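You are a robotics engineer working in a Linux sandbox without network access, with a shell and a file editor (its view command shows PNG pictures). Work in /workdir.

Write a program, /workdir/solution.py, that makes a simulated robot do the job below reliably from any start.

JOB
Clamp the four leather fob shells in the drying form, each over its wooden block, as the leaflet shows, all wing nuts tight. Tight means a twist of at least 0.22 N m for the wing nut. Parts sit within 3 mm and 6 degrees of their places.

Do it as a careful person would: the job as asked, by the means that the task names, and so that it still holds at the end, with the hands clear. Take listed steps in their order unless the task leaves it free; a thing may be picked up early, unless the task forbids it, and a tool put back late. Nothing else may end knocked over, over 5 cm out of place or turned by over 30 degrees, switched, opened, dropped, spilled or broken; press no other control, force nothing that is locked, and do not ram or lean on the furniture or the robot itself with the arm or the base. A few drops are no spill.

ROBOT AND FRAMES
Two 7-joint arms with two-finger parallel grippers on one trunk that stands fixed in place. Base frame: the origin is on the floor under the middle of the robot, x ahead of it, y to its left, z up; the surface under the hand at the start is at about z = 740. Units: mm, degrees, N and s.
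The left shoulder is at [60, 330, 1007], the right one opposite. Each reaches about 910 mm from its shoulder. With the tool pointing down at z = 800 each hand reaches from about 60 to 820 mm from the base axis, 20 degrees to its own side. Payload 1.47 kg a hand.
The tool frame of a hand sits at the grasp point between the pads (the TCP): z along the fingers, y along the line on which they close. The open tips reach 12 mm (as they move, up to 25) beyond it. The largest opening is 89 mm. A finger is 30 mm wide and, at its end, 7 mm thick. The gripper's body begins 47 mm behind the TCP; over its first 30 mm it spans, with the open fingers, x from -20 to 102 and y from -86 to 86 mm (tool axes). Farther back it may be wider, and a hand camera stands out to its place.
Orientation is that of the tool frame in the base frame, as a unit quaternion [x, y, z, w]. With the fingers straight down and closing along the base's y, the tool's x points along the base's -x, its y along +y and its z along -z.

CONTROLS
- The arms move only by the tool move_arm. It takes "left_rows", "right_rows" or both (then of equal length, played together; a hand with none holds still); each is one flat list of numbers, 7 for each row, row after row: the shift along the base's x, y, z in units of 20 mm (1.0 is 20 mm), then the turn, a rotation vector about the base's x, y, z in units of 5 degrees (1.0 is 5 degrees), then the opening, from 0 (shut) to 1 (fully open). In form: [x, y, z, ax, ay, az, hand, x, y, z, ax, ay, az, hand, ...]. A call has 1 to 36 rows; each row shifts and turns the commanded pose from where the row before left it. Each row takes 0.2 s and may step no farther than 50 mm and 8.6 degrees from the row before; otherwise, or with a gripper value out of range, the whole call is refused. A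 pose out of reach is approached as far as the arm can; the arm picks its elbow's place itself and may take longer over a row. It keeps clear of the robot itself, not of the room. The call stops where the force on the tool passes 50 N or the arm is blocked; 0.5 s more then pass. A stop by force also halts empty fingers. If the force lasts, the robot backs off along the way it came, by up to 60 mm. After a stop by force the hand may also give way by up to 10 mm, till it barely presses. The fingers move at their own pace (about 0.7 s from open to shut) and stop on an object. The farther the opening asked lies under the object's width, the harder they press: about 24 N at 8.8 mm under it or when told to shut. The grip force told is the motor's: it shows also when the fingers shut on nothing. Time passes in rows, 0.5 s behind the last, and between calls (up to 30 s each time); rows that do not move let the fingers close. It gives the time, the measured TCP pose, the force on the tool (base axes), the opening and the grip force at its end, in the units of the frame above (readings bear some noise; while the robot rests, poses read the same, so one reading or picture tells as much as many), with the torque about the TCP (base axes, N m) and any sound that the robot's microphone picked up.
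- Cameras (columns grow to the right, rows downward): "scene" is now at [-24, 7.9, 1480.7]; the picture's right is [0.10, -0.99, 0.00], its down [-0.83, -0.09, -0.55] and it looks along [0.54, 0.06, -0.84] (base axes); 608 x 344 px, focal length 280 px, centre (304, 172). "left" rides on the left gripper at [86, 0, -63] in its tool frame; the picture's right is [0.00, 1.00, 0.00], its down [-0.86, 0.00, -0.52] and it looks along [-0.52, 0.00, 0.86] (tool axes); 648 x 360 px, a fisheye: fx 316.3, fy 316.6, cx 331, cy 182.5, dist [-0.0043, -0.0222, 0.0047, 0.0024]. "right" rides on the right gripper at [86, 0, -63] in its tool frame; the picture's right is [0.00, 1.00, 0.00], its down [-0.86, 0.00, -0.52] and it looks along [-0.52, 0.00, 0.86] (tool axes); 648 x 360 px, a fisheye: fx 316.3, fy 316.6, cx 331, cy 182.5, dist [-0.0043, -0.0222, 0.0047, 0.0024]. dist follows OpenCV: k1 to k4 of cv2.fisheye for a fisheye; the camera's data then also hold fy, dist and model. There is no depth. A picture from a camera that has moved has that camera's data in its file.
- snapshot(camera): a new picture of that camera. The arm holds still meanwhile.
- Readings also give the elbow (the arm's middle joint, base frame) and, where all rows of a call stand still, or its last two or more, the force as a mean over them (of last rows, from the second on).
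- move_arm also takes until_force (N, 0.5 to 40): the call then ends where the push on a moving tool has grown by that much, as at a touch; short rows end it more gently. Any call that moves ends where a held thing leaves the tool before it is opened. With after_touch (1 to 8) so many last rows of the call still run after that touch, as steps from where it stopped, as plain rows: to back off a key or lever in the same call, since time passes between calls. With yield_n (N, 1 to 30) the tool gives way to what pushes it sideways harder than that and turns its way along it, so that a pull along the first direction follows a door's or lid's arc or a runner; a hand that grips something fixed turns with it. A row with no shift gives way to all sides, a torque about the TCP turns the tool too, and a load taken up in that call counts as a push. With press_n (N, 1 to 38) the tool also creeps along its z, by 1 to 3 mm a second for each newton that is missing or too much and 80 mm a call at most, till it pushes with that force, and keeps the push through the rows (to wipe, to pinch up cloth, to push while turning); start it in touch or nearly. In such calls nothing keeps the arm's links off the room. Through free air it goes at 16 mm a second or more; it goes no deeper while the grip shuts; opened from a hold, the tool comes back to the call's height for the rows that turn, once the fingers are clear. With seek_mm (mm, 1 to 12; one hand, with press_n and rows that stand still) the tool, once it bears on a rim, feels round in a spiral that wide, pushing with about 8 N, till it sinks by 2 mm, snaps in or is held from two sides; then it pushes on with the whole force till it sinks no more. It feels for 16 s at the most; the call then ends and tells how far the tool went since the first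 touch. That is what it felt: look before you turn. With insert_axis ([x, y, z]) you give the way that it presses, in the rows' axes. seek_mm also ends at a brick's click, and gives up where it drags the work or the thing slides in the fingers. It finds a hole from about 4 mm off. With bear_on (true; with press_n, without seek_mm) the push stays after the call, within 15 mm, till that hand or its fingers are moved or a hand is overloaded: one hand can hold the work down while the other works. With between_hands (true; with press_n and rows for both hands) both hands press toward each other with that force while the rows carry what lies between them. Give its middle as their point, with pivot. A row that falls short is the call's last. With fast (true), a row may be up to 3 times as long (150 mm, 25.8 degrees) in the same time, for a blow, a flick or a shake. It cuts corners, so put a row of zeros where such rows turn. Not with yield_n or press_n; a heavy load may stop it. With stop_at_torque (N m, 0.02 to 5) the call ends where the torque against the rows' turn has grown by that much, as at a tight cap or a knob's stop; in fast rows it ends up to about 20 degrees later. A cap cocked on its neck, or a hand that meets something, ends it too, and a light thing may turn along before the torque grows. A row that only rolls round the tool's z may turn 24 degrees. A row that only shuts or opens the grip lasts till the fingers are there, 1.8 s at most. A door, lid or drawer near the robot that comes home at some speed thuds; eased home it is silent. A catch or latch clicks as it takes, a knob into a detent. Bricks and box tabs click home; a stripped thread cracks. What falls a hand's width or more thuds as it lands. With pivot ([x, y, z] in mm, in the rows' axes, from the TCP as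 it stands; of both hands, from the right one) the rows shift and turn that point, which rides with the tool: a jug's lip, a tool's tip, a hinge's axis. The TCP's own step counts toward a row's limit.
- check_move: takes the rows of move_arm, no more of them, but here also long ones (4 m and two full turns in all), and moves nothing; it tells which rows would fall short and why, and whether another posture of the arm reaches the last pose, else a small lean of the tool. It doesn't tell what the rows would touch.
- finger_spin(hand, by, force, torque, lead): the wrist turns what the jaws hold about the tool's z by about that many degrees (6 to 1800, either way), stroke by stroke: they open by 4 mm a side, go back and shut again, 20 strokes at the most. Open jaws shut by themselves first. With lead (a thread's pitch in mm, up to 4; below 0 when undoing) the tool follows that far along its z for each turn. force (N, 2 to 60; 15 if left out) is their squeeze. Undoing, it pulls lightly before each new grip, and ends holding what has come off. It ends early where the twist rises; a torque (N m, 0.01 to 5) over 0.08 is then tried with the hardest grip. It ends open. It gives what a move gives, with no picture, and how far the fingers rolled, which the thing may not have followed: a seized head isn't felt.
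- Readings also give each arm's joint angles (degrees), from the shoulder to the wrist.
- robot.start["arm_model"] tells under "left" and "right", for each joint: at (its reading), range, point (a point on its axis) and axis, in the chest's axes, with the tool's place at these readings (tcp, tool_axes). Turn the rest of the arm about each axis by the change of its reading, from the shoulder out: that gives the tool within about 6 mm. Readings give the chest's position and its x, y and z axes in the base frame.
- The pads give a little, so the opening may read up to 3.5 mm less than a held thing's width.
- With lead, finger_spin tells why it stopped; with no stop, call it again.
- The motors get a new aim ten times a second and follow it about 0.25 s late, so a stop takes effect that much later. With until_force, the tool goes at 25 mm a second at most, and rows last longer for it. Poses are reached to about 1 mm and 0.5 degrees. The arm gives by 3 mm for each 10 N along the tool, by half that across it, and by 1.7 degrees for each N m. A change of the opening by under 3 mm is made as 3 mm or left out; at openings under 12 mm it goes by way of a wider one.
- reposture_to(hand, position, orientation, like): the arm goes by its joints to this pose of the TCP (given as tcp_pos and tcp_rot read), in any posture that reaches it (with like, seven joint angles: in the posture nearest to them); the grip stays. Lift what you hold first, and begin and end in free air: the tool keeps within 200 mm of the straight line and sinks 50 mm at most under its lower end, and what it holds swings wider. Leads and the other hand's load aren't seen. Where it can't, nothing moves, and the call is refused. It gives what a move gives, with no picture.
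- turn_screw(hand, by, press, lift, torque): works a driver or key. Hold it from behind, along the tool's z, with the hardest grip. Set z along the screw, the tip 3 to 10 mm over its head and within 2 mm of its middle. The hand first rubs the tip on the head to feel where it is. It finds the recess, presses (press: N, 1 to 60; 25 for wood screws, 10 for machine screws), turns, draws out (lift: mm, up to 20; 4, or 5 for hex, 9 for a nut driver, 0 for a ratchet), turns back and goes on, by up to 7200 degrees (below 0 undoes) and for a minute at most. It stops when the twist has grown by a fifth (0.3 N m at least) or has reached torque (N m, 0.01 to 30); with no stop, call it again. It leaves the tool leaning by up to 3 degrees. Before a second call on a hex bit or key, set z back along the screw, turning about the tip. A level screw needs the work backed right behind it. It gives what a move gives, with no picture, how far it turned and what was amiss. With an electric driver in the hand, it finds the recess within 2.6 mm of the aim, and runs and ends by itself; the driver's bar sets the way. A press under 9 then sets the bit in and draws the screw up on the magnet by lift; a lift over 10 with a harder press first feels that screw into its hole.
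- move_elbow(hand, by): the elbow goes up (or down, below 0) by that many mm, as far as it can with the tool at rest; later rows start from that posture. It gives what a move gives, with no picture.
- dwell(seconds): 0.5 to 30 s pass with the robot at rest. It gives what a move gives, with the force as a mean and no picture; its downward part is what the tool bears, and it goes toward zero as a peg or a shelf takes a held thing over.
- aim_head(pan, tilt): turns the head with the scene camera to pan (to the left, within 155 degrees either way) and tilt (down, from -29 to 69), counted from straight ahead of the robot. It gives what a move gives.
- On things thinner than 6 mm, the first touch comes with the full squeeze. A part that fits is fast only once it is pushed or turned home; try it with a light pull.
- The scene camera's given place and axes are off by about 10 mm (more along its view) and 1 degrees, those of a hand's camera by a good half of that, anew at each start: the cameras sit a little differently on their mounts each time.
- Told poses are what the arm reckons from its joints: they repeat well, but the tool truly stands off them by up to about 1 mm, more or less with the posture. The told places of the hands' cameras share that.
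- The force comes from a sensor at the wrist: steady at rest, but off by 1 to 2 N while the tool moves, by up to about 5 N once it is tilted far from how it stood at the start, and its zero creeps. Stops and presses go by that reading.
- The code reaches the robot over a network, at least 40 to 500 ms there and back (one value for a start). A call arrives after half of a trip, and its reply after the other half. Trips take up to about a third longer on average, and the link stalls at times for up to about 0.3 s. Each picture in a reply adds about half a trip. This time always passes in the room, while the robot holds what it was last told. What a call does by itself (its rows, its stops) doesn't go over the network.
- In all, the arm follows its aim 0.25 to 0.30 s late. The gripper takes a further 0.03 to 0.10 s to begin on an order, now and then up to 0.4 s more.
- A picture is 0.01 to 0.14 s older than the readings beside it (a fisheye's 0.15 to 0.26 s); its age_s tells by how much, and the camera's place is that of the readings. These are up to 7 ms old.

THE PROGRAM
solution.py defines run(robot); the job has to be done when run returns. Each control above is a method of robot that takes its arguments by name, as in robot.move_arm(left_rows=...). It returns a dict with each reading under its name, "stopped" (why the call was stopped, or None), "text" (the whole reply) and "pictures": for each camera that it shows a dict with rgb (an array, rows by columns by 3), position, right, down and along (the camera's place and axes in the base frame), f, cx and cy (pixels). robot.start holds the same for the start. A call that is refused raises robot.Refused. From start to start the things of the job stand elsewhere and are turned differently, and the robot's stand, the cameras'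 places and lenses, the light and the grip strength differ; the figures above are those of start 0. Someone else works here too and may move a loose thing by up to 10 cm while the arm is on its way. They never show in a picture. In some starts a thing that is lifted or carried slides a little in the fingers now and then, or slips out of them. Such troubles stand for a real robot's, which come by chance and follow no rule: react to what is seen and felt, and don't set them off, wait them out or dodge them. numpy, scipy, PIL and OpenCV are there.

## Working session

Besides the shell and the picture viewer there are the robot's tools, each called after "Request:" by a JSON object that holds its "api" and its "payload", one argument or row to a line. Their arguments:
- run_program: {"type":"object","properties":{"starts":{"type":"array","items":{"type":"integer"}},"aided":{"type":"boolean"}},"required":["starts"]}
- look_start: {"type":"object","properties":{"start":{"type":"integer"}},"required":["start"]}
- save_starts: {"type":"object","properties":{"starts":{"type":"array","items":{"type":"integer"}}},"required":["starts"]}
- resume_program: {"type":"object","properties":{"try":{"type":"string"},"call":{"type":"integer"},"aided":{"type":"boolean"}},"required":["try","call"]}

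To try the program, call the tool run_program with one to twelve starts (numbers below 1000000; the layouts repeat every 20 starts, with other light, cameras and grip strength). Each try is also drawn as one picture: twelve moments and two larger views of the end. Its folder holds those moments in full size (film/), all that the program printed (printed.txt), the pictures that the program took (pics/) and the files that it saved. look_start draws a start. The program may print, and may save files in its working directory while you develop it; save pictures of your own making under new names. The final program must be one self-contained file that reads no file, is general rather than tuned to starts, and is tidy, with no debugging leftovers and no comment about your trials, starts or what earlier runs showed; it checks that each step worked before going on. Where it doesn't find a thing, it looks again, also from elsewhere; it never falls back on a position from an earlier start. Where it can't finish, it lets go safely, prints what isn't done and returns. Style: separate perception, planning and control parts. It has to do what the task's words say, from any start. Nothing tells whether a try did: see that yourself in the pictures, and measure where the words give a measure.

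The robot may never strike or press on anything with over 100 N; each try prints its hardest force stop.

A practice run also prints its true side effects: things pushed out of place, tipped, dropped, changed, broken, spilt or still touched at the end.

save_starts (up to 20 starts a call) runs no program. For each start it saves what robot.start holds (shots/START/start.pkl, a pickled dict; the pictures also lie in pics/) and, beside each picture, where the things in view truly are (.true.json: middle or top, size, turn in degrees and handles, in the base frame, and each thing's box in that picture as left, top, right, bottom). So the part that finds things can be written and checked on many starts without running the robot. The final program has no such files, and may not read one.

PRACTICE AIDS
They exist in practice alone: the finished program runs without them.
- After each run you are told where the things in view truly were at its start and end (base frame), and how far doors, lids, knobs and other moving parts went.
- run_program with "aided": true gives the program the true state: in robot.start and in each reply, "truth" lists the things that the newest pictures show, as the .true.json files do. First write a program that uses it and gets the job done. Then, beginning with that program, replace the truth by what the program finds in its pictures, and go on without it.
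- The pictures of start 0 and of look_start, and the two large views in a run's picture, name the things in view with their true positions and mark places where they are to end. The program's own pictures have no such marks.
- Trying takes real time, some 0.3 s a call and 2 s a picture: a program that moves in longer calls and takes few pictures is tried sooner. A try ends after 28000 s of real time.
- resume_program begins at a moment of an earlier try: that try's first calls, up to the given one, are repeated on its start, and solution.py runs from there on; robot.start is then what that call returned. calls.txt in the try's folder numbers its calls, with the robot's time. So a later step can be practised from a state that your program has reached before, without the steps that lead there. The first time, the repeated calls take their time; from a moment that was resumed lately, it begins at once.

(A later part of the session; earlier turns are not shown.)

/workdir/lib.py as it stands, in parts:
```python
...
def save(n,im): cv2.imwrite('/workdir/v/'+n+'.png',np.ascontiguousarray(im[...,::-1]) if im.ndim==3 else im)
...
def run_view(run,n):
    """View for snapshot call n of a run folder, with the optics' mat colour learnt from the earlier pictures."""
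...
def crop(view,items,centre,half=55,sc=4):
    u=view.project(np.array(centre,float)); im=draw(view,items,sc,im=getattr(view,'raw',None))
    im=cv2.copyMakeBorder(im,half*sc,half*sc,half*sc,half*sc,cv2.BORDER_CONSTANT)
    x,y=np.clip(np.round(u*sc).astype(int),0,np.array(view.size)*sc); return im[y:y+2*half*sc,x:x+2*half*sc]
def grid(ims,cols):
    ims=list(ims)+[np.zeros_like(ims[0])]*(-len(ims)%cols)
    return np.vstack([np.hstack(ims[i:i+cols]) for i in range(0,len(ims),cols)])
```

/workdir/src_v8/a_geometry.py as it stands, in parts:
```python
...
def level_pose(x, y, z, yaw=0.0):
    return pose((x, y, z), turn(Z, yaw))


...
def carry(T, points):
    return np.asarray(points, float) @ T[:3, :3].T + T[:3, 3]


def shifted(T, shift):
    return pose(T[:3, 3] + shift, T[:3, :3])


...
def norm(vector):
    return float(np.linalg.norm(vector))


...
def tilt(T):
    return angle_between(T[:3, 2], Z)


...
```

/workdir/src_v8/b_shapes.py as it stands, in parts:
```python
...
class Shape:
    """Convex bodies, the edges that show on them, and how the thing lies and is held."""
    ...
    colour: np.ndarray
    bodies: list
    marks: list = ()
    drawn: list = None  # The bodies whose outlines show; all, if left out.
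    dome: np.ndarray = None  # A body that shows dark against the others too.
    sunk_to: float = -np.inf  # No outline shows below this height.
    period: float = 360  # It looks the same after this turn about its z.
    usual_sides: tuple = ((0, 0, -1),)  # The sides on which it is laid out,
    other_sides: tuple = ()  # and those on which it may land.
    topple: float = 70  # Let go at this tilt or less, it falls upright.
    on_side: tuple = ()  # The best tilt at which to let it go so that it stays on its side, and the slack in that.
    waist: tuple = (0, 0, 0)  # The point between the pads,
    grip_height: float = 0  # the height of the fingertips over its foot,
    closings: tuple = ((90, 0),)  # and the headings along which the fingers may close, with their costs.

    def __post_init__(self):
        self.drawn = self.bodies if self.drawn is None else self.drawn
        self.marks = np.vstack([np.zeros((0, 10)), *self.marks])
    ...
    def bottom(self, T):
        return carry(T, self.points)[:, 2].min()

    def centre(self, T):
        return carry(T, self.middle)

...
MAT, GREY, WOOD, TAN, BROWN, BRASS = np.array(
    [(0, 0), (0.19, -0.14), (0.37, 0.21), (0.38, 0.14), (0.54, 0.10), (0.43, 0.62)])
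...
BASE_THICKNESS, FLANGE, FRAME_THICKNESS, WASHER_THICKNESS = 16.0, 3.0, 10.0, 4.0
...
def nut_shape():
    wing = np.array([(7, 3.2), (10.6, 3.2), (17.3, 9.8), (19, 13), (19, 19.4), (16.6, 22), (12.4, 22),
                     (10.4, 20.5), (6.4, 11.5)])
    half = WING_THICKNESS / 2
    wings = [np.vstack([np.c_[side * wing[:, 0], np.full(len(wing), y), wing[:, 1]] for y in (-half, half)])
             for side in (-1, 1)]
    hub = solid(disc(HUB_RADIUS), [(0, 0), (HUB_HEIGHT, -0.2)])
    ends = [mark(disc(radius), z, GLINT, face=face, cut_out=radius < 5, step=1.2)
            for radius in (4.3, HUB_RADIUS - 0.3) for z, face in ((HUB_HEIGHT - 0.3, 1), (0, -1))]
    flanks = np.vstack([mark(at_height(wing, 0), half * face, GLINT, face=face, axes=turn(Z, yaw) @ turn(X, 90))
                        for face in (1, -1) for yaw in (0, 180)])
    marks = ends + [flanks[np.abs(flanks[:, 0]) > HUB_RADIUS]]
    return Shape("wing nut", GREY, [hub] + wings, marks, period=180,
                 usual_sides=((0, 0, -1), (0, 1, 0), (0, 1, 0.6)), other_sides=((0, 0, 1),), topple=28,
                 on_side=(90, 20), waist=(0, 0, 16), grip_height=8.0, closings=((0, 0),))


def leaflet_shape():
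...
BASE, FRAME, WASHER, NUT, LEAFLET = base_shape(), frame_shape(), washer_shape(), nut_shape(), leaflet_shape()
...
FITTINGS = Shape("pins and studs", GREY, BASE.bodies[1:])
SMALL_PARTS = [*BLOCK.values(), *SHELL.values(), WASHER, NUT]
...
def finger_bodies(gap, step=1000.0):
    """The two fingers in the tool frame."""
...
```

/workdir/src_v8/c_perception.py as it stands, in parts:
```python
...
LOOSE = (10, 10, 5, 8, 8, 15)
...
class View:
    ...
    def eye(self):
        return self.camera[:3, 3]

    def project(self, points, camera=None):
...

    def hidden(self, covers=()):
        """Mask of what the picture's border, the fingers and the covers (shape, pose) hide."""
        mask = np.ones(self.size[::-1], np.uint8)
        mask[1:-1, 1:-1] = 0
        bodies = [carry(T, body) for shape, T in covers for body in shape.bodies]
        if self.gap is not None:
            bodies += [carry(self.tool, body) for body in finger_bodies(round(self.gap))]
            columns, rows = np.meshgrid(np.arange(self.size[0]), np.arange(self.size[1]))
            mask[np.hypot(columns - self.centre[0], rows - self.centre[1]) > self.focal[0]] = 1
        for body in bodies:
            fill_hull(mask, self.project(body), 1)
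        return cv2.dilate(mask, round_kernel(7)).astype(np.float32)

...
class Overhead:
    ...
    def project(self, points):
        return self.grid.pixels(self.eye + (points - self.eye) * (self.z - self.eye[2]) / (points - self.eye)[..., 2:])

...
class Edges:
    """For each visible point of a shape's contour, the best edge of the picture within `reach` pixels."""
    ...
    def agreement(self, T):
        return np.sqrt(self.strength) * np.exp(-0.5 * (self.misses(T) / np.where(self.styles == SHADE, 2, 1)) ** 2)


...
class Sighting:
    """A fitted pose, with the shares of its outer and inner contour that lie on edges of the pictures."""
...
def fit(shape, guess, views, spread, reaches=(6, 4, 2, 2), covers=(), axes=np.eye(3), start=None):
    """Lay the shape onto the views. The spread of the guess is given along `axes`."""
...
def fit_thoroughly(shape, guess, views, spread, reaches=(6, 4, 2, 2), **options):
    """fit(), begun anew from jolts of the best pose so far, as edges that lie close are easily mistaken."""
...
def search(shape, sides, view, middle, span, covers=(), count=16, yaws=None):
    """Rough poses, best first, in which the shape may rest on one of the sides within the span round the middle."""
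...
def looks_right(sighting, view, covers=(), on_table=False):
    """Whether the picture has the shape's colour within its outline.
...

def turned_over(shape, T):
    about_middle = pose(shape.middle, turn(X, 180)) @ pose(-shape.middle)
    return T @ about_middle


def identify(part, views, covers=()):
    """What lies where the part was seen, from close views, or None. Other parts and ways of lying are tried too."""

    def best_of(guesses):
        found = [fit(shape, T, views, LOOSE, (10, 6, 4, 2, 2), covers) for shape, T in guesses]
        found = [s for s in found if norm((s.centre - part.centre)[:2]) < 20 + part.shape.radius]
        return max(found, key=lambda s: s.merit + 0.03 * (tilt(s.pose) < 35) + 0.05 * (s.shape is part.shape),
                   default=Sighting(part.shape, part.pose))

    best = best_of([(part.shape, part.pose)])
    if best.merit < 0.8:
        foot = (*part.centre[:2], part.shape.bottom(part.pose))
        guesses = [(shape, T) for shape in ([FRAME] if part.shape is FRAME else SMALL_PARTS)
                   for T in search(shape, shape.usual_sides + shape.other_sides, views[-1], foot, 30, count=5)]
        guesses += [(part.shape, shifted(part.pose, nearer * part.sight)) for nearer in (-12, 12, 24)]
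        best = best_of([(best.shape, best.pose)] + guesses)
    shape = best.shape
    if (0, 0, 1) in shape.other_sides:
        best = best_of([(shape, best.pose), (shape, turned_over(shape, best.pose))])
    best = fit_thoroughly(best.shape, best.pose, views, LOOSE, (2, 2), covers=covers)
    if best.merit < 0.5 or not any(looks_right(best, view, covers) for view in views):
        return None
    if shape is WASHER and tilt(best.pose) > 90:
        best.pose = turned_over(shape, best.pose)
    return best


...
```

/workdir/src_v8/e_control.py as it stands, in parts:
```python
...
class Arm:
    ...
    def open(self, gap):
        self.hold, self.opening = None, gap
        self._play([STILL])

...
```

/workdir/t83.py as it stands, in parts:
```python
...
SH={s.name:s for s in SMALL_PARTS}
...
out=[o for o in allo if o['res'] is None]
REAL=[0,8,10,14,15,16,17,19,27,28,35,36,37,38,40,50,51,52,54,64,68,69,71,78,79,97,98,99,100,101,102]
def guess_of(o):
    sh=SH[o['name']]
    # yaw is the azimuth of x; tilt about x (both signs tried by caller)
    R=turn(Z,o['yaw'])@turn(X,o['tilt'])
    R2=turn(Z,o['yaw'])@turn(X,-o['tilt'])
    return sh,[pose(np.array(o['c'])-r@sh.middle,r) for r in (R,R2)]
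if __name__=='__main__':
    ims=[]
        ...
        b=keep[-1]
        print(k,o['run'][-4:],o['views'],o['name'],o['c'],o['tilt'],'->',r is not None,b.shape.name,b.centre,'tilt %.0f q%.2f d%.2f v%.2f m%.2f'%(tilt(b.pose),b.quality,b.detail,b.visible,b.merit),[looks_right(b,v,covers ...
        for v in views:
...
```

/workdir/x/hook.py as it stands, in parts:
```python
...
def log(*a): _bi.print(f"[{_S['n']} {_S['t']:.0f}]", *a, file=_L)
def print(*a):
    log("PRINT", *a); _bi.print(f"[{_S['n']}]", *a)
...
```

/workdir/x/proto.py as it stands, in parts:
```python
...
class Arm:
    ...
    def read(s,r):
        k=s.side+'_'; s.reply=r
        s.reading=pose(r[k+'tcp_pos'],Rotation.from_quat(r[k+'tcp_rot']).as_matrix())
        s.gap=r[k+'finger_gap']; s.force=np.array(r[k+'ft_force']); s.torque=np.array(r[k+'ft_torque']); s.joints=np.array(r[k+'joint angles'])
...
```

```bash
cd /workdir && cat > t85.py <<'E'
import glob,re,sys,collections
C=collections.Counter()
for f in sorted(glob.glob(f'runs/{sys.argv[1]}_*/log.txt')):
    L=open(f).read().split('\n')
    for i,l in enumerate(L):
        if '== take' in l:
            g=next((x for x in L[i::-1] if '] grasp' in x),None); idn=next(x for x in L[i::-1] if '] identify' in x)
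            m=re.search(r'-> (.*?) c\[(.*?)\] yaw \S+ tilt (\S+)',idn)
            if not m or not g: continue
            nxt=next((x for x in L[i+1:] if '] ==' in x or 'PRINT' in x or 'INJECT' in x),'')
            ok='PRINT' not in nxt
            ln=float(re.search(r'ln (\S+)',g)[1]); w=re.search(r' w (\S+)/',g)
            if not w: continue
            t=float(m[3]); z=float(m[2].split()[2])
            C[m[1].split()[-1],'up' if t<35 else 'side' if t<105 else '120' if t<135 else 'down','lean' if ln>14 else 'straight',round(float(w[1])/5)*5 if 'nut' in m[1] else '', 'low' if z<745 and 'washer' in m[1] else '',ok]+=1
for k in sorted({k[:-1] for k in C},key=str): print(k,C[k+(True,)],'failed',C[k+(False,)])
E
python3 t85.py 024
```

```text
('block', 'down', 'lean', '', '') 11 failed 0
('block', 'down', 'straight', '', '') 11 failed 0
('block', 'side', 'lean', '', '') 1 failed 0
('block', 'side', 'straight', '', '') 13 failed 0
('block', 'up', 'lean', '', '') 7 failed 0
('block', 'up', 'straight', '', '') 60 failed 2
('frame', 'up', 'straight', '', '') 11 failed 1
('nut', '120', 'lean', 40, '') 4 failed 0
('nut', '120', 'straight', 25, '') 2 failed 1
('nut', '120', 'straight', 40, '') 6 failed 0
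('nut', 'down', 'lean', 40, '') 0 failed 1
('nut', 'down', 'straight', 40, '') 1 failed 0
('nut', 'side', 'lean', 35, '') 0 failed 1
('nut', 'side', 'lean', 40, '') 6 failed 7
('nut', 'side', 'straight', 20, '') 1 failed 0
('nut', 'side', 'straight', 35, '') 0 failed 1
('nut', 'side', 'straight', 40, '') 52 failed 9
('nut', 'up', 'lean', 40, '') 10 failed 1
('nut', 'up', 'straight', 40, '') 78 failed 0
('shell', 'down', 'lean', '', '') 43 failed 0
('shell', 'down', 'straight', '', '') 15 failed 0
('shell', 'up', 'lean', '', '') 8 failed 0
('shell', 'up', 'straight', '', '') 63 failed 0
('washer', 'side', 'lean', '', '') 0 failed 1
('washer', 'side', 'straight', '', '') 1 failed 0
('washer', 'up', 'lean', '', '') 3 failed 2
('washer', 'up', 'lean', '', 'low') 20 failed 13
('washer', 'up', 'straight', '', '') 43 failed 3
('washer', 'up', 'straight', '', 'low') 20 failed 1
```

```bash
cd /workdir && cp -r src src_v9 && python3 - <<'E'
import re
def sub(f,a,b):
    s=open(f).read(); assert s.count(a)==1,(f,a,s.count(a)); open(f,'w').write(s.replace(a,b))
P='src/c_perception.py'
sub(P,'''    def best_of(guesses):
        found = [fit(shape, T, views, LOOSE, (10, 6, 4, 2, 2), covers) for shape, T in guesses]
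        found = [s for s in found if norm((s.centre - part.centre)[:2]) < 20 + part.shape.radius]
        return max(found, key=lambda s: s.merit + 0.03 * (tilt(s.pose) < 35) + 0.05 * (s.shape is part.shape),
                   default=Sighting(part.shape, part.pose))

    best = best_of([(part.shape, part.pose)])
    if best.merit < 0.8:
        foot = (*part.centre[:2], part.shape.bottom(part.pose))
        guesses = [(shape, T) for shape in ([FRAME] if part.shape is FRAME else SMALL_PARTS)
                   for T in search(shape, shape.usual_sides + shape.other_sides, views[-1], foot, 30, count=5)]
        guesses += [(part.shape, shifted(part.pose, nearer * part.sight)) for nearer in (-12, 12, 24)]
        best = best_of([(best.shape, best.pose)] + guesses)
    shape = best.shape
    if (0, 0, 1) in shape.other_sides:
        best = best_of([(shape, best.pose), (shape, turned_over(shape, best.pose))])
    best = fit_thoroughly(best.shape, best.pose, views, LOOSE, (2, 2), covers=covers)
    if best.merit < 0.5 or not any(looks_right(best, view, covers) for view in views):
        return None
    if shape is WASHER and tilt(best.pose) > 90:
        best.pose = turned_over(shape, best.pose)
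    return best
''','''    def plausible(seen):
        return (norm((seen.centre - part.centre)[:2]) < 30 + part.shape.radius
                and any(looks_right(seen, view, covers) for view in views))

    def rank(seen):
        return seen.merit + 0.03 * (tilt(seen.pose) < 35) + 0.05 * (seen.shape is part.shape)

    def best_of(guesses, count=1):
        found = [fit(shape, T, views, LOOSE, (10, 6, 4, 2, 2), covers) for shape, T in guesses]
        return list(itertools.islice(filter(plausible, sorted(found, key=rank, reverse=True)), count))

    found = best_of([(part.shape, part.pose)])
    if not found or found[0].merit < 0.8:
        foot, own = (*part.centre[:2], part.shape.bottom(part.pose)), part.shape
        guesses = [(shape, T) for shape in ([FRAME] if own is FRAME else SMALL_PARTS)
                   for T in search(shape, shape.usual_sides + shape.other_sides, views[-1], foot, 30, covers, count=5)]
        guesses += [(own, T) for side in own.usual_sides + own.other_sides + own.propped_sides for view in views
                    for T in search(own, [side], view, foot, 30, covers, count=2)]
        guesses += [(own, shifted(part.pose, nearer * part.sight)) for nearer in (-12, 12, 24)]
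        found = best_of([(s.shape, s.pose) for s in found] + guesses, 3)
    found += best_of([(s.shape, turned_over(s.shape, s.pose)) for s in found[:1] if (0, 0, 1) in s.shape.other_sides])
    found = [fit_thoroughly(s.shape, s.pose, views, LOOSE, (2, 2), covers=covers) for s in found]
    best = max((s for s in found if s.merit > 0.5 and plausible(s)), key=rank, default=None)
    if best and best.shape is WASHER and tilt(best.pose) > 90:
        best.pose = turned_over(WASHER, best.pose)
    return best
''')
sub(P,'''    def hidden(self, covers=()):
        """Mask of what the picture's border, the fingers and the covers (shape, pose) hide."""
        mask = np.ones(self.size[::-1], np.uint8)
        mask[1:-1, 1:-1] = 0
        bodies = [carry(T, body) for shape, T in covers for body in shape.bodies]
        if self.gap is not None:
            bodies += [carry(self.tool, body) for body in finger_bodies(round(self.gap))]
            columns, rows = np.meshgrid(np.arange(self.size[0]), np.arange(self.size[1]))
            mask[np.hypot(columns - self.centre[0], rows - self.centre[1]) > self.focal[0]] = 1
        for body in bodies:
''','''    @functools.cached_property
    def border(self):
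        mask = np.ones(self.size[::-1], np.uint8)
        mask[1:-1, 1:-1] = 0
        if self.gap is not None:
            columns, rows = np.meshgrid(np.arange(self.size[0]), np.arange(self.size[1]))
            mask[np.hypot(columns - self.centre[0], rows - self.centre[1]) > self.focal[0]] = 1
        return mask

    def hidden(self, covers=()):
        """Mask of what the picture's border, the fingers and the covers (shape, pose) hide."""
        mask = self.border.copy()
        bodies = [carry(T, body) for shape, T in covers for body in shape.bodies]
        if self.gap is not None:
            bodies += [carry(self.tool, body) for body in finger_bodies(round(self.gap))]
        for body in bodies:
''')
sub(P,'''def turned_over(shape, T):''','''def covers_above(things, level):
    """The portions of upright things (shape, pose) above a level: from overhead, these hide what lies on it."""
    bodies = [carry(T, body) for shape, T in things for body in shape.bodies]
    bodies = [np.maximum(body, (-np.inf, -np.inf, level)) for body in bodies if body[:, 2].max() > level]
    return [(Shape("cover", GREY, bodies), np.eye(4))] if bodies else []


def turned_over(shape, T):''')
B='src/b_shapes.py'
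sub(B,'''    other_sides: tuple = ()  # and those on which it may land.
''','''    other_sides: tuple = ()  # those on which it may land,
    propped_sides: tuple = ()  # and those on which it stays only where it leans on something.
''')
sub(B,'''    return Shape("wing nut", GREY, [hub] + wings, marks, period=180,
                 usual_sides=((0, 0, -1), (0, 1, 0), (0, 1, 0.6)), other_sides=((0, 0, 1),), topple=28,
                 on_side=(90, 20), waist=(0, 0, 16), grip_height=8.0, closings=((0, 0),))
''','''    return Shape("wing nut", GREY, [hub] + wings, marks, period=180,
                 usual_sides=((0, 0, -1), (0, 1, 0), (0, 1, 0.6)), other_sides=((0, 0, 1),),
                 propped_sides=tuple(itertools.product((-0.5, 0.5), (1,), (-0.6, 0, 0.5))), topple=28,
                 on_side=(90, 20), waist=(0, 0, 16), grip_height=8.0, closings=((0, 0),))
''')
E
cat > t86.py <<'E'
from lib import *
from t83 import SH,allo,out,REAL,guess_of
import lib
def covers_for(o,views,part):
    base=views[-1].meta['base']; sh=part.shape
    things=[(Shape('p',GREY,BASE.bodies[:1]),base)]
    if sh in (WASHER,NUT): things.append((FRAME,base@level_pose(0,0,FLANGE)))
    return covers_above(things,part.centre[2]+3)+([(FITTINGS,base)] if sh is WASHER else [])
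def redo(o):
    views=[run_view(o['run'],n) for n in o['views']]; sh,Ts=guess_of(o)
    covers=covers_for(o,views,Sighting(sh,Ts[0]))
    T=max(Ts,key=lambda T:fit(sh,T,views,LOOSE,(6,4,2),covers).merit)
    keep=[]; ft=lib.fit_thoroughly
    def ft2(*a,**k):
        r=ft(*a,**k); keep.append(r); return r
    lib.fit_thoroughly=ft2
    t=time.time(); r=identify(Sighting(sh,T),views,covers); lib.fit_thoroughly=ft
    return views,covers,r,r or max(keep,key=lambda s:s.merit,default=Sighting(sh,T)),time.time()-t
if __name__=='__main__':
    ims=[]
    ks=eval(sys.argv[1])
    for k in ks:
        o=out[k]; views,covers,r,b,t=redo(o)
        print(k,o['run'][-4:],o['name'],o['c'],o['tilt'],'->',r is not None,b.shape.name,b.centre,'tilt %.0f q%.2f d%.2f v%.2f m%.2f'%(tilt(b.pose),b.quality,b.detail,b.visible,b.merit),'%.1fs'%t)
        for v in views:
            im=crop(v,[(b.shape,b.pose)],b.centre,half=55,sc=2).copy(); cv2.putText(im,f"{k} {'ok' if r else '--'} {b.merit:.2f}",(2,14),0,0.45,(255,255,0),1); ims.append(im)
    save('a',grid(ims,8))
E
python3 t86.py REAL
```

```text
0 2000 wing nut [606.9, -469.8, 751.6] 0.0 -> False wing nut [ 607.37 -463.26  750.87] tilt 7 q0.48 d0.80 v1.00 m0.44 6.3s
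8 2000 wing nut [673.4, -138.6, 751.4] 118.7 -> True wing nut [ 675.49 -139.77  750.95] tilt 75 q0.74 d0.80 v1.00 m0.68 6.6s
10 2000 wing nut [675.2, -138.2, 747.1] 125.2 -> True wing nut [ 675.79 -139.84  751.02] tilt 74 q0.74 d0.80 v1.00 m0.68 6.7s
14 2001 washer [564.9, -65.6, 742.2] 1.5 -> True washer [564.82 -65.67 741.19] tilt 2 q0.86 d0.97 v0.74 m0.85 0.0s
15 2001 wing nut [609.0, -77.8, 747.2] 87.5 -> False wing nut [603.73 -83.74 749.96] tilt 112 q0.54 d0.80 v1.00 m0.50 7.3s
16 2001 wing nut [355.1, -176.1, 751.8] 0.0 -> False wing nut [ 347.81 -173.46  749.77] tilt 6 q0.54 d0.80 v1.00 m0.50 6.0s
17 2001 wing nut [606.6, -385.5, 751.8] 0.0 -> True wing nut [ 603.29 -376.46  743.91] tilt 99 q0.58 d0.80 v1.00 m0.53 6.7s
19 2001 wing nut [605.3, -512.2, 751.8] 0.0 -> False wing nut [ 603.76 -504.26  748.52] tilt 7 q0.52 d0.80 v1.00 m0.48 6.5s
27 2001 wing nut [609.6, -105.3, 750.3] 96.8 -> False wing nut [ 607.33 -121.17  750.77] tilt 85 q0.52 d0.80 v1.00 m0.48 5.8s
28 2001 wing nut [586.1, -116.9, 750.0] 111.2 -> True wing nut [ 610.33 -127.71  751.32] tilt 85 q0.71 d0.80 v1.00 m0.66 4.2s
35 2002 washer [576.7, 44.4, 742.3] 7.3 -> True washer [577.45  43.84 741.71] tilt 2 q0.90 d0.72 v0.90 m0.80 2.9s
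36 2002 washer [578.7, -91.8, 741.6] 1.7 -> True washer [577.76 -92.15 743.62] tilt 7 q0.66 d0.71 v0.87 m0.59 2.4s
37 2002 wing nut [587.6, 71.4, 751.0] 88.0 -> False wing nut [587.79  71.2  746.7 ] tilt 86 q0.53 d0.80 v1.00 m0.49 6.1s
38 2002 wing nut [564.9, -32.5, 754.7] 1.3 -> True wing nut [565.39 -28.63 750.42] tilt 8 q0.76 d0.80 v0.86 m0.70 5.6s
40 2003 washer [690.4, 411.5, 742.1] 0.0 -> True washer [684.83 396.23 741.45] tilt 1 q0.86 d0.95 v1.00 m0.84 1.4s
50 2004 wing nut [508.2, 69.1, 745.5] 114.2 -> False wing nut [507.74  67.66 744.42] tilt 96 q0.49 d0.80 v1.00 m0.45 6.3s
51 2004 wing nut [759.7, 211.6, 749.8] 2.7 -> False wing nut [760.23 210.13 750.7 ] tilt 5 q0.53 d0.80 v1.00 m0.49 7.4s
52 2006 wing nut [682.3, 98.9, 751.2] 20.6 -> True wing nut [674.06  62.18 751.73] tilt 3 q0.74 d0.80 v1.00 m0.68 7.1s
54 2006 wing nut [685.7, 101.6, 749.4] 125.6 -> True wing nut [685.78 102.69 752.87] tilt 70 q0.70 d0.80 v1.00 m0.64 5.7s
64 2007 oval block [507.4, 608.7, 758.4] 93.7 -> False oval block [499.76 589.84 771.45] tilt 75 q0.38 d0.80 v1.00 m0.35 3.5s
68 2008 washer [518.0, 192.5, 742.1] 3.6 -> True washer [516.65 192.99 741.94] tilt 2 q0.93 d0.96 v0.64 m0.92 0.0s
69 2008 washer [516.3, 192.7, 741.0] 1.3 -> True washer [516.54 193.03 741.99] tilt 2 q0.95 d0.88 v0.82 m0.91 0.0s
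71 2008 wing nut [745.8, 11.6, 751.0] 122.2 -> True wing nut [742.7   22.82 751.72] tilt 75 q0.70 d0.80 v1.00 m0.65 5.4s
78 2009 wing nut [664.9, -19.0, 748.4] 90.1 -> True wing nut [645.71  -8.82 747.4 ] tilt 91 q0.82 d0.80 v0.52 m0.70 12.0s
79 2009 wing nut [644.4, -6.1, 743.8] 92.1 -> True wing nut [644.68  -7.91 748.34] tilt 90 q0.88 d0.80 v0.47 m0.71 5.8s
97 2016 oval shell [648.7, 413.1, 748.9] 180.0 -> True oval block [667.03 400.43 746.41] tilt 86 q0.56 d0.80 v1.00 m0.52 4.2s
98 2016 washer [589.1, 83.3, 771.9] 2.4 -> True washer [553.03  75.66 770.69] tilt 1 q0.86 d0.93 v1.00 m0.84 3.1s
99 2016 washer [583.9, 71.0, 772.1] 3.3 -> True washer [564.65  75.74 772.14] tilt 10 q0.67 d0.54 v1.00 m0.55 3.3s
100 2016 washer [539.6, 65.2, 772.0] 1.8 -> True washer [550.7   70.89 771.35] tilt 1 q0.83 d0.91 v1.00 m0.80 3.2s
101 2016 washer [537.5, 59.8, 770.5] 0.9 -> True washer [547.91  70.7  770.76] tilt 2 q0.82 d0.83 v1.00 m0.76 3.3s
102 2016 washer [541.9, 80.0, 770.8] 1.9 -> True washer [539.87  80.45 771.03] tilt 2 q0.84 d0.88 v0.56 m0.77 3.4s
```

View /workdir/v/a.png

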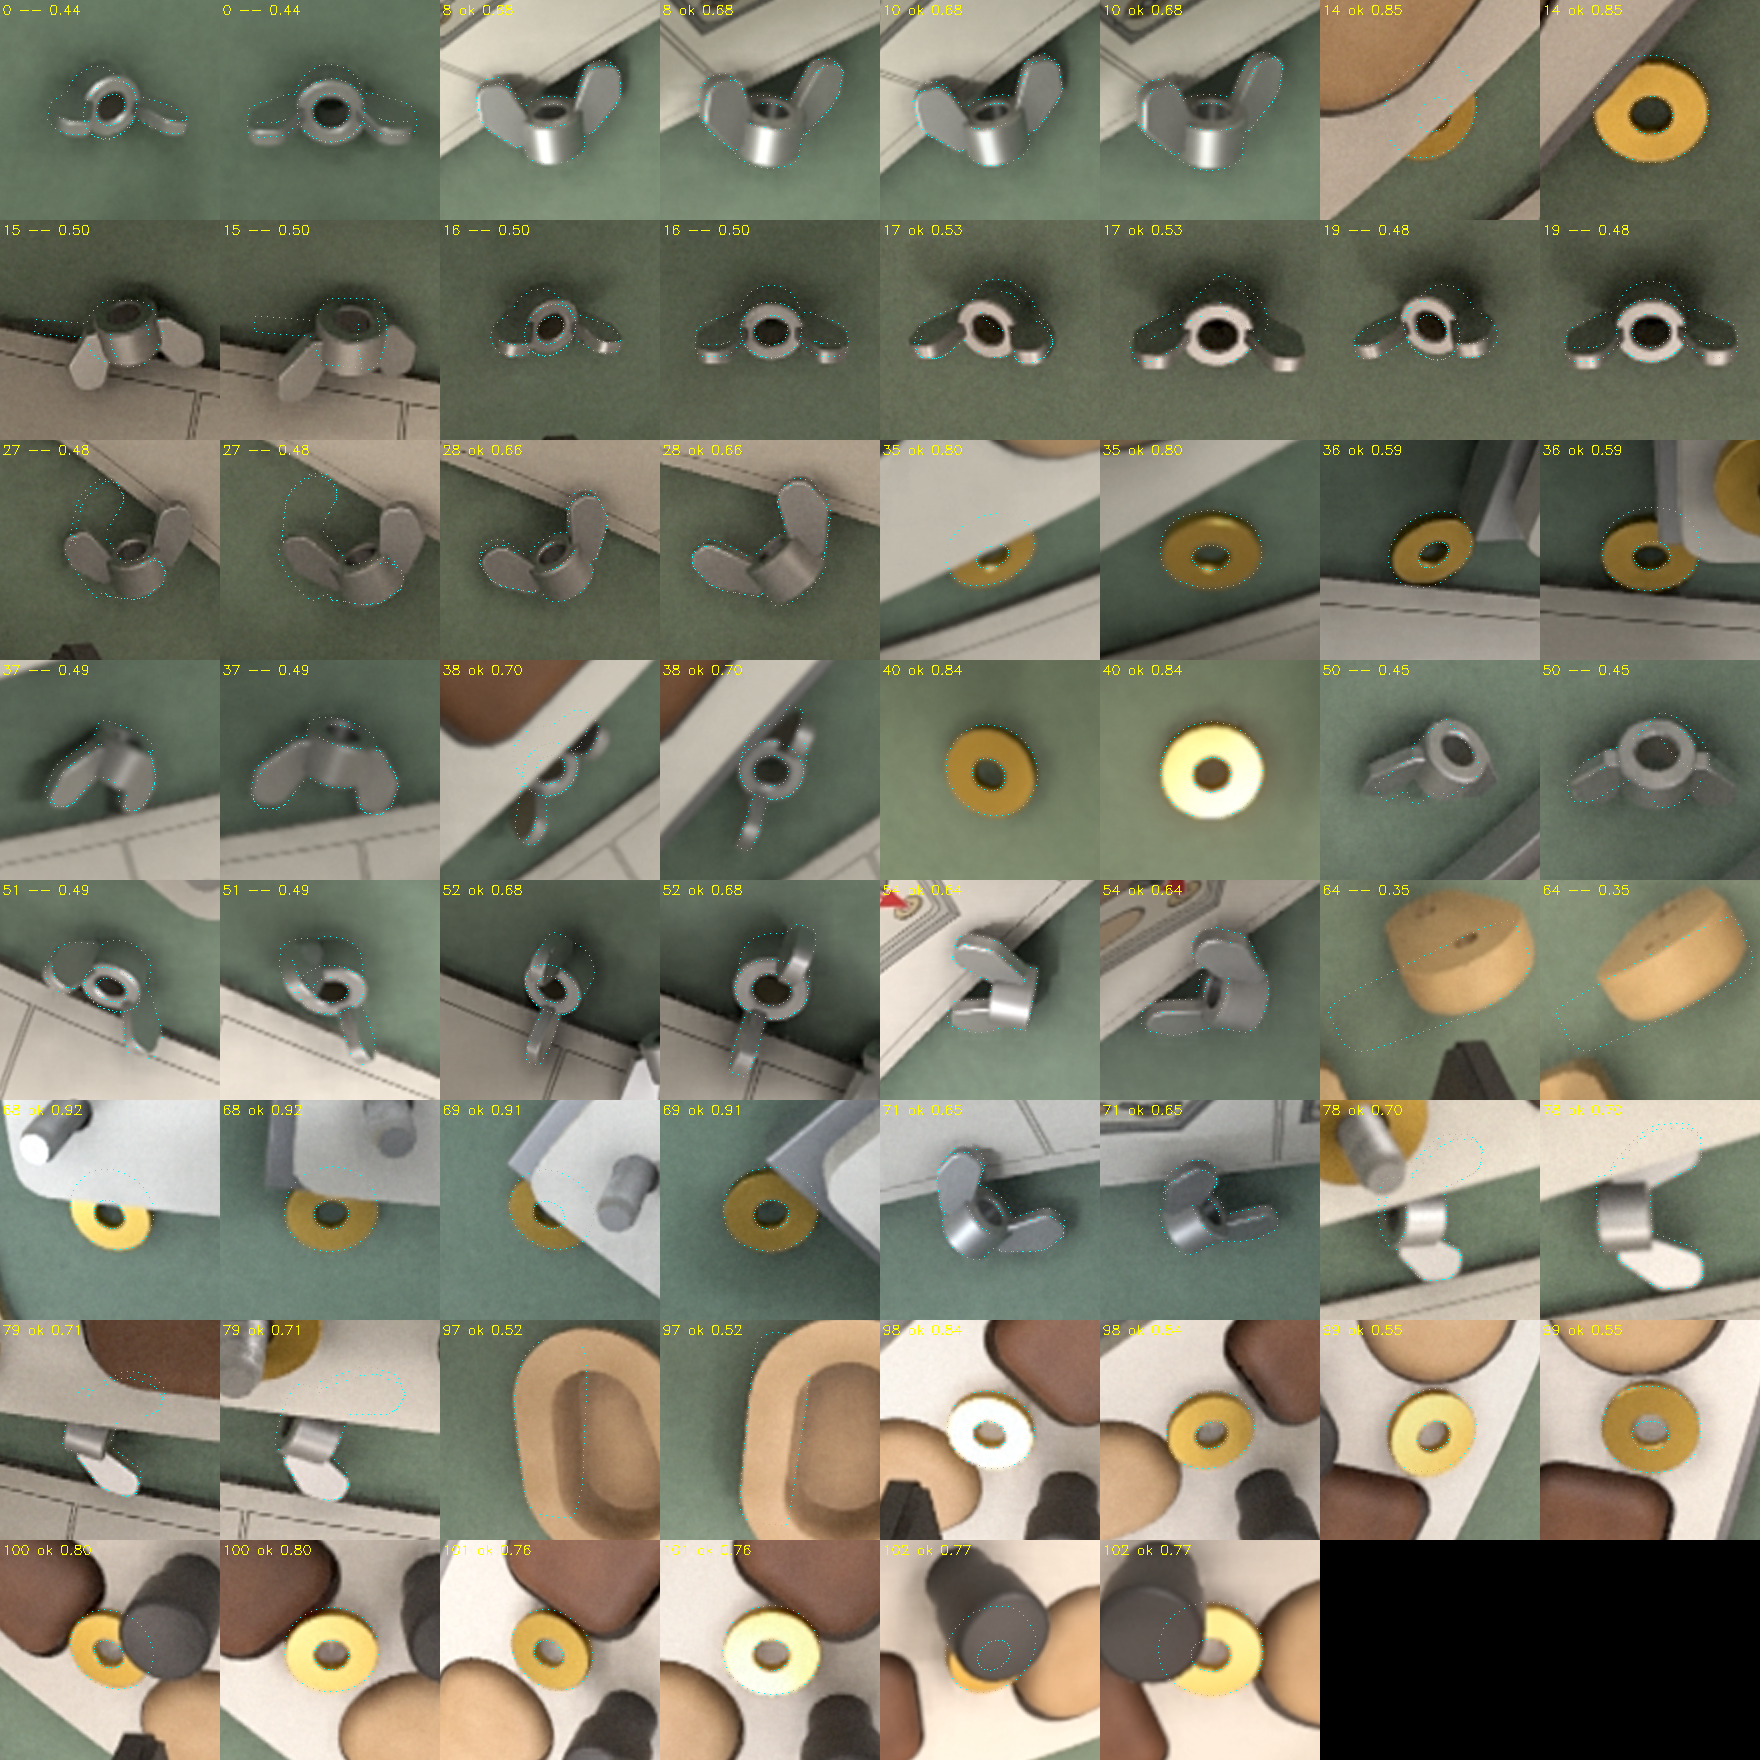

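```bash
cd /workdir && cat > t87.py <<'E'
from lib import *
from t86 import *
ims=[]
for k in (0,16,17,19):
    o=out[k]; views=[run_view(o['run'],n) for n in o['views']]; sh,Ts=guess_of(o)
    res=[]
    for dx,dy in itertools.product(range(-12,13,3),repeat=2):
        T=shifted(Ts[0],(dx,dy,0)); T[2,3]=740.3
        res.append(fit(NUT,T,views,(5,5,1,0.3,0.3,8),(4,3,2,2)))
    b=max(res,key=lambda s:s.merit); f=fit(NUT,b.pose,views,LOOSE,(2,2))
    print(k,b.centre,'q %.2f'%b.quality,'free',f.centre,'%.1f q %.2f'%(tilt(f.pose),f.quality))
    for v in views:
        e=Edges(NUT,b.pose,v,v.hidden(),2); a=e.agreement(b.pose)
        print('   ',[(int(s),int((e.styles==s).sum()),round(float(a[e.styles==s].mean()),2)) for s in np.unique(e.styles)])
        im=crop(v,[],b.centre,half=55,sc=4).copy(); u0=v.project(b.centre)
        for p,ag,st in zip(v.project(carry(b.pose,e.points)),a,e.styles):
            x,y=np.round((p+.5)*4-.5-np.round(u0*4)+220).astype(int); cv2.circle(im,(int(x),int(y)),2 if st else 1,(int(255*(1-ag)),int(255*ag),0),-1)
        ims.append(im)
save('a',grid(ims,4))
E
python3 t87.py
```

```text
0 [ 606.8  -460.42  753.34] q 0.38 free [ 606.65 -460.2   753.86] 2.0 q 0.36
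    [(0, 61, 0.7), (3, 85, 0.75)]
    [(0, 76, 0.43), (3, 85, 0.33)]
16 [ 354.41 -179.85  750.14] q 0.43 free [ 354.1  -179.85  749.53] 1.0 q 0.42
    [(0, 58, 0.54), (3, 85, 0.34)]
    [(0, 68, 0.52), (3, 85, 0.36)]
17 [ 612.98 -390.56  749.26] q 0.45 free [ 613.04 -390.3   748.77] 0.3 q 0.44
    [(0, 62, 0.48), (3, 85, 0.41)]
    [(0, 79, 0.49), (3, 85, 0.42)]
19 [ 613.67 -511.71  750.35] q 0.46 free [ 613.76 -511.5   749.84] 1.6 q 0.47
    [(0, 60, 0.47), (3, 85, 0.45)]
    [(0, 79, 0.51), (3, 84, 0.45)]
```

View /workdir/v/a.png

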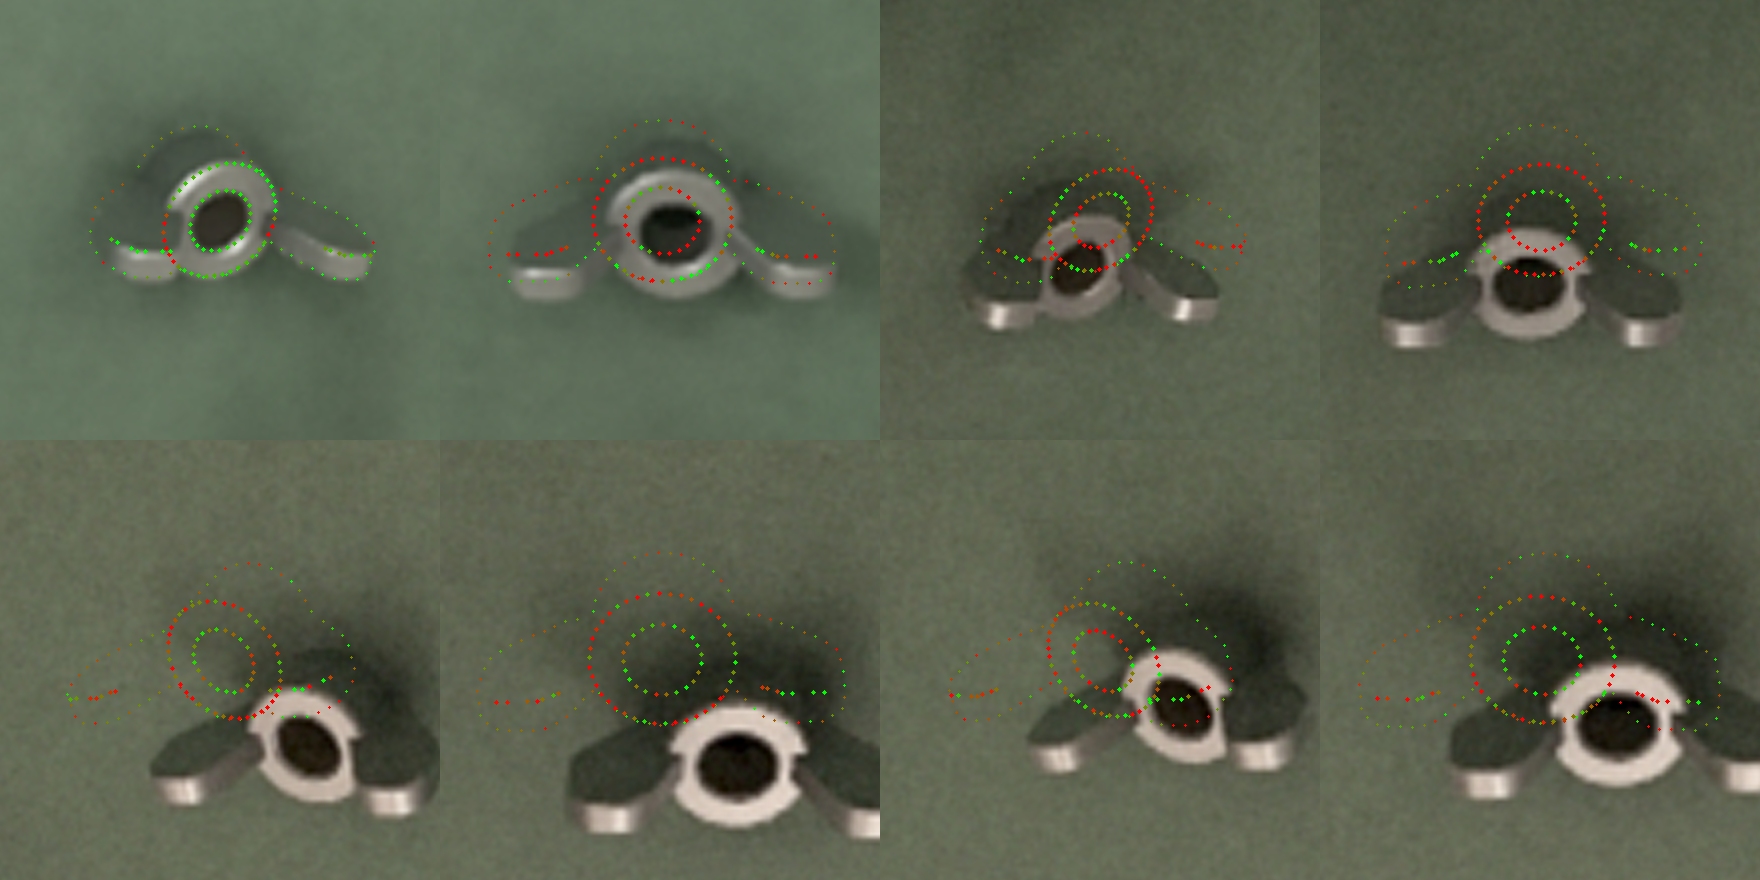

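```bash
cd /workdir && awk -F'[][ ]' '$2>=800 && $2<=822' runs/024_start2000/log.txt | cut -c1-260; awk -F'[][ ]' '$2>=845 && $2<=851' runs/024_start2001/log.txt | cut -c1-260; cat > t88.py <<'E'
from lib import *
from t86 import *
for k in (0,16,17,19,51,37,15,50):
    o=out[k]; views=[run_view(o['run'],n) for n in o['views']]; sh,Ts=guess_of(o)
    for v in views:
        res=[fit(NUT,shifted(T,(dx,dy,0)),[v],LOOSE,(6,4,3,2,2)) for dx,dy in itertools.product(range(-12,13,4),repeat=2) for T in Ts[:1+(o['tilt']>10)]]
        b=max(res,key=lambda s:s.merit); print(k,b.centre,'tilt %.0f q %.2f'%(tilt(b.pose),b.quality),'eye',v.eye)
E
python3 t88.py
```

```text
[800 1414]    . move_arm r 1  [659.3  41.7 907.2] tw 28.2 ln 18.0 gap 88.7 F [0.0, 0.3, 1.8] T [-0.12, 0.01, 0.0] q [ 13  41  24  77  -8  49 -26] el [ 278 -258 1197] sw 41 
[801 1415]    . move_arm r 5  [658.8  41.8 952.8] tw 28.2 ln 18.0 gap 88.7 F [0.1, 0.2, 1.8] T [-0.1, 0.02, 0.0] q [ 13  39  24  73  -8  55 -26] el [ 270 -259 1206] sw 38 
[802 1417]    . move_arm r 5  [545.1 -37.6 922.7] tw 28.8 ln 15.0 gap 88.7 F [0.1, 0.4, 1.8] T [-0.12, 0.04, 0.0] q [  2  14  28 114   2  41 -32] el [ 174 -301 1280] sw 27 
[803 1417]    . snapshot right
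[803 1417] form True [ 0.4 -0.8  0.1 -0.1] [542.1 -43.  755.9] yaw -94.2 tilt 0.0 q0.96 v0.85
[803 1417] == survey [657.9  41.6 952.4]
[804 1419]    . move_arm r 5  [658.   39.9 907.5] tw 28.5 ln 17.8 gap 88.7 F [0.2, 0.1, 1.8] T [-0.08, 0.04, 0.01] q [ 13  40  24  78  -8  49 -27] el [ 277 -259 1199] sw 41 
[804 1419] miss [-1.  -0.7  0.3  0.1 -0.1 -0.3]
[805 1419]    . snapshot right
[805 1419] bias [0.22, -0.02, 1.06, -0.02, -0.1, -0.02]
[805 1419] spot wing nut [694.  59. 746.] t98 m0.89; wing nut [710.  77. 750.] t91 m0.64; wing nut [693.  37. 750.] t91 m0.54
[805 1419] spot wing nut [694.  61. 759.] t95 m0.82; wing nut [601.  67. 774.] t112 m0.50
[805 1419] == examine wing nut [108.  45.] real 2511
[805 1419] grasp right [ 606.9 -469.8  772.8] tw 85 ln 0 cr 0.0 w 38.0/54 cost 1.1 det 0
[806 1425]    . move_arm r 13  [ 533.1 -450.2  820.8] tw 84.5 ln 0.1 gap 88.7 F [-0.3, -0.1, 1.5] T [0.01, -0.07, 0.0] q [-29  16  15 124  -6  41 -80] el [ 180 -381 1275] sw 20 
[806 1425] miss [1.7 0.6 0.1 0.  0.1 0.1]
[807 1425]    . snapshot right
[807 1425] bias [-0.06, 0.59, -0.82, -0.01, 0.04, -0.01]
[808 1426]    . move_arm r 3  [ 606.4 -474.8  822. ] tw 85.1 ln 0.1 gap 88.7 F [-0.3, -0.2, 1.7] T [0.02, -0.06, 0.0] q [-29  29  16 104 -10  48 -78] el [ 229 -407 1239] sw 31 
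[808 1426] miss [-0.9 -0.6 -0.2  0.   0.   0.1]
[809 1426]    . snapshot right
[809 1426] identify wing nut c[ 606.9 -469.8  751.6] yaw 160.3 tilt 0.0 q1.00 d1.00 v1.00 -> None 
[809 1426] == survey [ 606.9 -469.8  751.6]
[810 1431]    . move_arm r 11  [ 607.5 -470.7  867.4] tw 0.7 ln 9.2 gap 88.7 F [-0.3, 0.0, 1.5] T [0.0, -0.01, 0.01] q [-16  19   2 113  -1  39   0] el [ 198 -368 1268] sw 2 
[811 1434]    . move_arm r 11  [ 608.8 -466.9  908.3] tw -75.9 ln 18.2 gap 88.7 F [-0.4, -0.5, 1.5] T [0.14, -0.09, 0.02] q [  5  20 -14 103 -16  55  90] el [ 209 -331 1265] sw -15 
[811 1434] miss [-1.   0.9 -0.9  0.2 -0.2 -0.1]
[812 1434]    . snapshot right
[812 1434] spot wing nut [ 414. -463.  750.] t91 m0.81; wing nut [ 686. -466.  754.] t2 m0.80; wing nut [ 607. -463.  750.] t11 m0.79
[812 1434] == examine wing nut [108.  45.] real 2535
[812 1434] grasp right [ 415.8 -452.6  762.8] tw 93 ln 0 cr 0.1 w 38.0/54 cost 68.3 det 1
[813 1439]    . move_arm r 13  [ 480.3 -457.1  864.6] tw 6.2 ln 9.6 gap 88.7 F [-0.1, -0.2, 1.5] T [0.04, 0.0, 0.0] q [ -6  -3 -12 141   1  32  -7] el [  97 -344 1302] sw 2 
[814 1442]    . move_arm r 12  [ 339.6 -445.4  816.3] tw 96.6 ln 0.1 gap 88.7 F [-0.3, -0.1, 1.5] T [0.0, -0.06, 0.01] q [ -4 -17 -20 162 -10  35 -89] el [  22 -345 1302] sw 28 
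[814 1442] miss [ 1.1 -0.3 -0.4 -0.2 -0.2 -0.2]
[815 1442]    . snapshot right
[816 1443]    . move_arm r 3  [ 412.9 -466.5  815.5] tw 95.3 ln 0.2 gap 88.7 F [-0.4, -0.2, 1.8] T [0.03, -0.07, 0.01] q [  0  -2 -21 147  -1  35 -94] el [ 102 -349 1301] sw 3 
[817 1443]    . snapshot right
[817 1443] identify wing nut c[ 413.3 -461.1  746.1] yaw -16.0 tilt 90.9 q0.95 d0.80 v1.00 -> wing nut c[ 414.7 -462.   748.4] yaw -16.3 tilt 92.9 q0.69 d0.80 v1.00 
[817 1443] grasp right [ 417.2 -453.4  765. ] tw 93 ln 0 cr 0.0 w 38.1/54 cost 65.7 det 1
[817 1443] == take real 2548
[818 1446]    . move_arm r 2  [ 417.5 -453.5  788.4] tw 92.5 ln 0.4 gap 53.6 F [-0.3, -0.2, 1.7] T [0.0, -0.07, 0.01] q [  1   3 -20 148   2  29 -94] el [ 125 -347 1297] sw -5 
[818 1446] miss [ 0.2  0.5 -0.9 -0.1  0.3  0.4]
[819 1448]    . move_arm r 8 {'until_force': 5} [ 416.9 -452.3  764.8] tw 92.8 ln 0.5 gap 53.6 F [-0.2, -0.2, 1.6] T [0.03, -0.06, 0.01] q [  1   8 -19 149   5  24 -96] el [ 148 -346 1291] sw -13 
[820 1449]    . move_arm r 1  [ 417.  -452.3  765. ] tw 92.8 ln 0.6 gap 38.1 F [-0.4, -0.1, 1.7] T [0.02, -0.06, 0.0] q [  1   7 -19 149   5  24 -96] el [ 147 -346 1291] sw -13 
[821 1451]    . move_arm r 3  [ 416.8 -452.2  789.8] tw 92.8 ln 0.6 gap 38.1 F [-0.1, -0.2, 1.5] T [0.02, -0.04, 0.0] q [  1   3 -20 148   1  29 -93] el [ 123 -346 1297] sw -5 
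[821 1451] == put_down wing nut [108.  45.] real 2556
[822 1454]    . move_arm r 11  [ 440.7 -482.9  787.5] tw 23.9 ln 0.3 gap 38.1 F [-0.3, 0.1, 1.5] T [-0.01, -0.06, 0.0] q [  3   9 -25 141   7  31 -29] el [ 154 -346 1289] sw -20 
[845 1479]    . move_arm r 6 {'until_force': 3} [ 599.8 -372.1  768.2] tw -61.6 ln 35.9 gap 37.6 F [0.0, -0.1, 0.8] T [0.06, 0.02, 0.0] q [ 34  33 -32 121 -44  27 112] el [ 238 -244 1230] sw -52 stopped in row 6 (right hand): the force on the tool changed by a
[846 1480]    . move_arm r 1  [ 598.9 -372.1  768.4] tw -61.6 ln 35.9 gap 48.4 F [-0.1, -0.2, 0.6] T [0.08, 0.03, -0.01] q [ 34  32 -32 121 -44  27 112] el [ 238 -244 1230] sw -52 
[847 1481]    . move_arm r 5  [ 598.6 -371.9  813.1] tw -61.6 ln 36.0 gap 48.4 F [-0.1, -0.2, 0.4] T [0.06, 0.01, 0.0] q [ 34  26 -32 122 -43  32 108] el [ 214 -258 1252] sw -42 
[847 1481] == examine wing nut [-108.  -45.] real 2563
[847 1481] grasp right [ 606.6 -385.5  773. ] tw -73 ln 0 cr 0.0 w 38.0/54 cost 0.5 det 0
[848 1483]    . move_arm r 6  [ 531.  -393.7  822.1] tw -71.1 ln 0.7 gap 88.4 F [-0.1, -0.1, 0.4] T [0.01, 0.0, 0.01] q [  9  14 -16 127   5  40  68] el [ 179 -327 1280] sw -18 
[848 1483] miss [-0.2 -0.1 -0.2  0.6  0.2 -0.3]
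[849 1483]    . snapshot right
[850 1485]    . move_arm r 3  [ 605.2 -380.1  821.5] tw -73.7 ln 0.5 gap 88.4 F [-0.1, -0.2, 0.3] T [0.03, -0.01, 0.0] q [  8  26 -14 108   9  47  68] el [ 234 -320 1249] sw -26 
[851 1485]    . snapshot right
[851 1485] identify wing nut c[ 606.6 -385.5  751.8] yaw -169.0 tilt 0.0 q1.00 d1.00 v1.00 -> None 
[851 1485] == survey [ 606.6 -385.5  751.8]
0 [ 607.29 -461.37  752.28] tilt 2 q 0.79 eye [ 556.79 -371.72  881.92]
0 [ 607.55 -463.17  752.56] tilt 2 q 0.77 eye [ 629.69 -397.03  883.22]
16 [ 351.55 -173.8   753.16] tilt 1 q 0.86 eye [ 465.76 -158.27  889.15]
16 [ 348.18 -173.76  751.69] tilt 2 q 0.85 eye [ 423.15 -218.78  888.56]
17 [ 601.54 -380.91  750.25] tilt 1 q 0.84 eye [ 546.65 -467.07  873.02]
17 [ 602.42 -379.11  750.21] tilt 1 q 0.83 eye [ 621.18 -454.15  871.52]
19 [ 603.36 -506.44  749.79] tilt 1 q 0.81 eye [ 545.78 -594.55  871.93]
19 [ 603.83 -504.51  749.8 ] tilt 1 q 0.82 eye [ 618.18 -580.46  872.52]
51 [760.63 209.51 749.55] tilt 3 q 0.78 eye [625.82 180.1  853.35]
51 [759.43 209.85 752.19] tilt 2 q 0.75 eye [679.6  127.13 853.01]
37 [590.72  71.01 748.22] tilt 79 q 0.61 eye [489.1   19.92 884.18]
37 [587.49  71.07 745.63] tilt 90 q 0.75 eye [507.99  92.81 882.68]
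15 [609.11 -78.42 748.21] tilt 88 q 0.86 eye [480.39 -35.43 859.02]
15 [620.1  -74.79 743.58] tilt 75 q 0.57 eye [ 499.71 -109.33  859.62]
50 [508.32  69.29 745.85] tilt 119 q 0.78 eye [403.08  90.98 870.13]
50 [507.83  69.39 749.11] tilt 123 q 0.87 eye [468.46 130.58 869.92]
```

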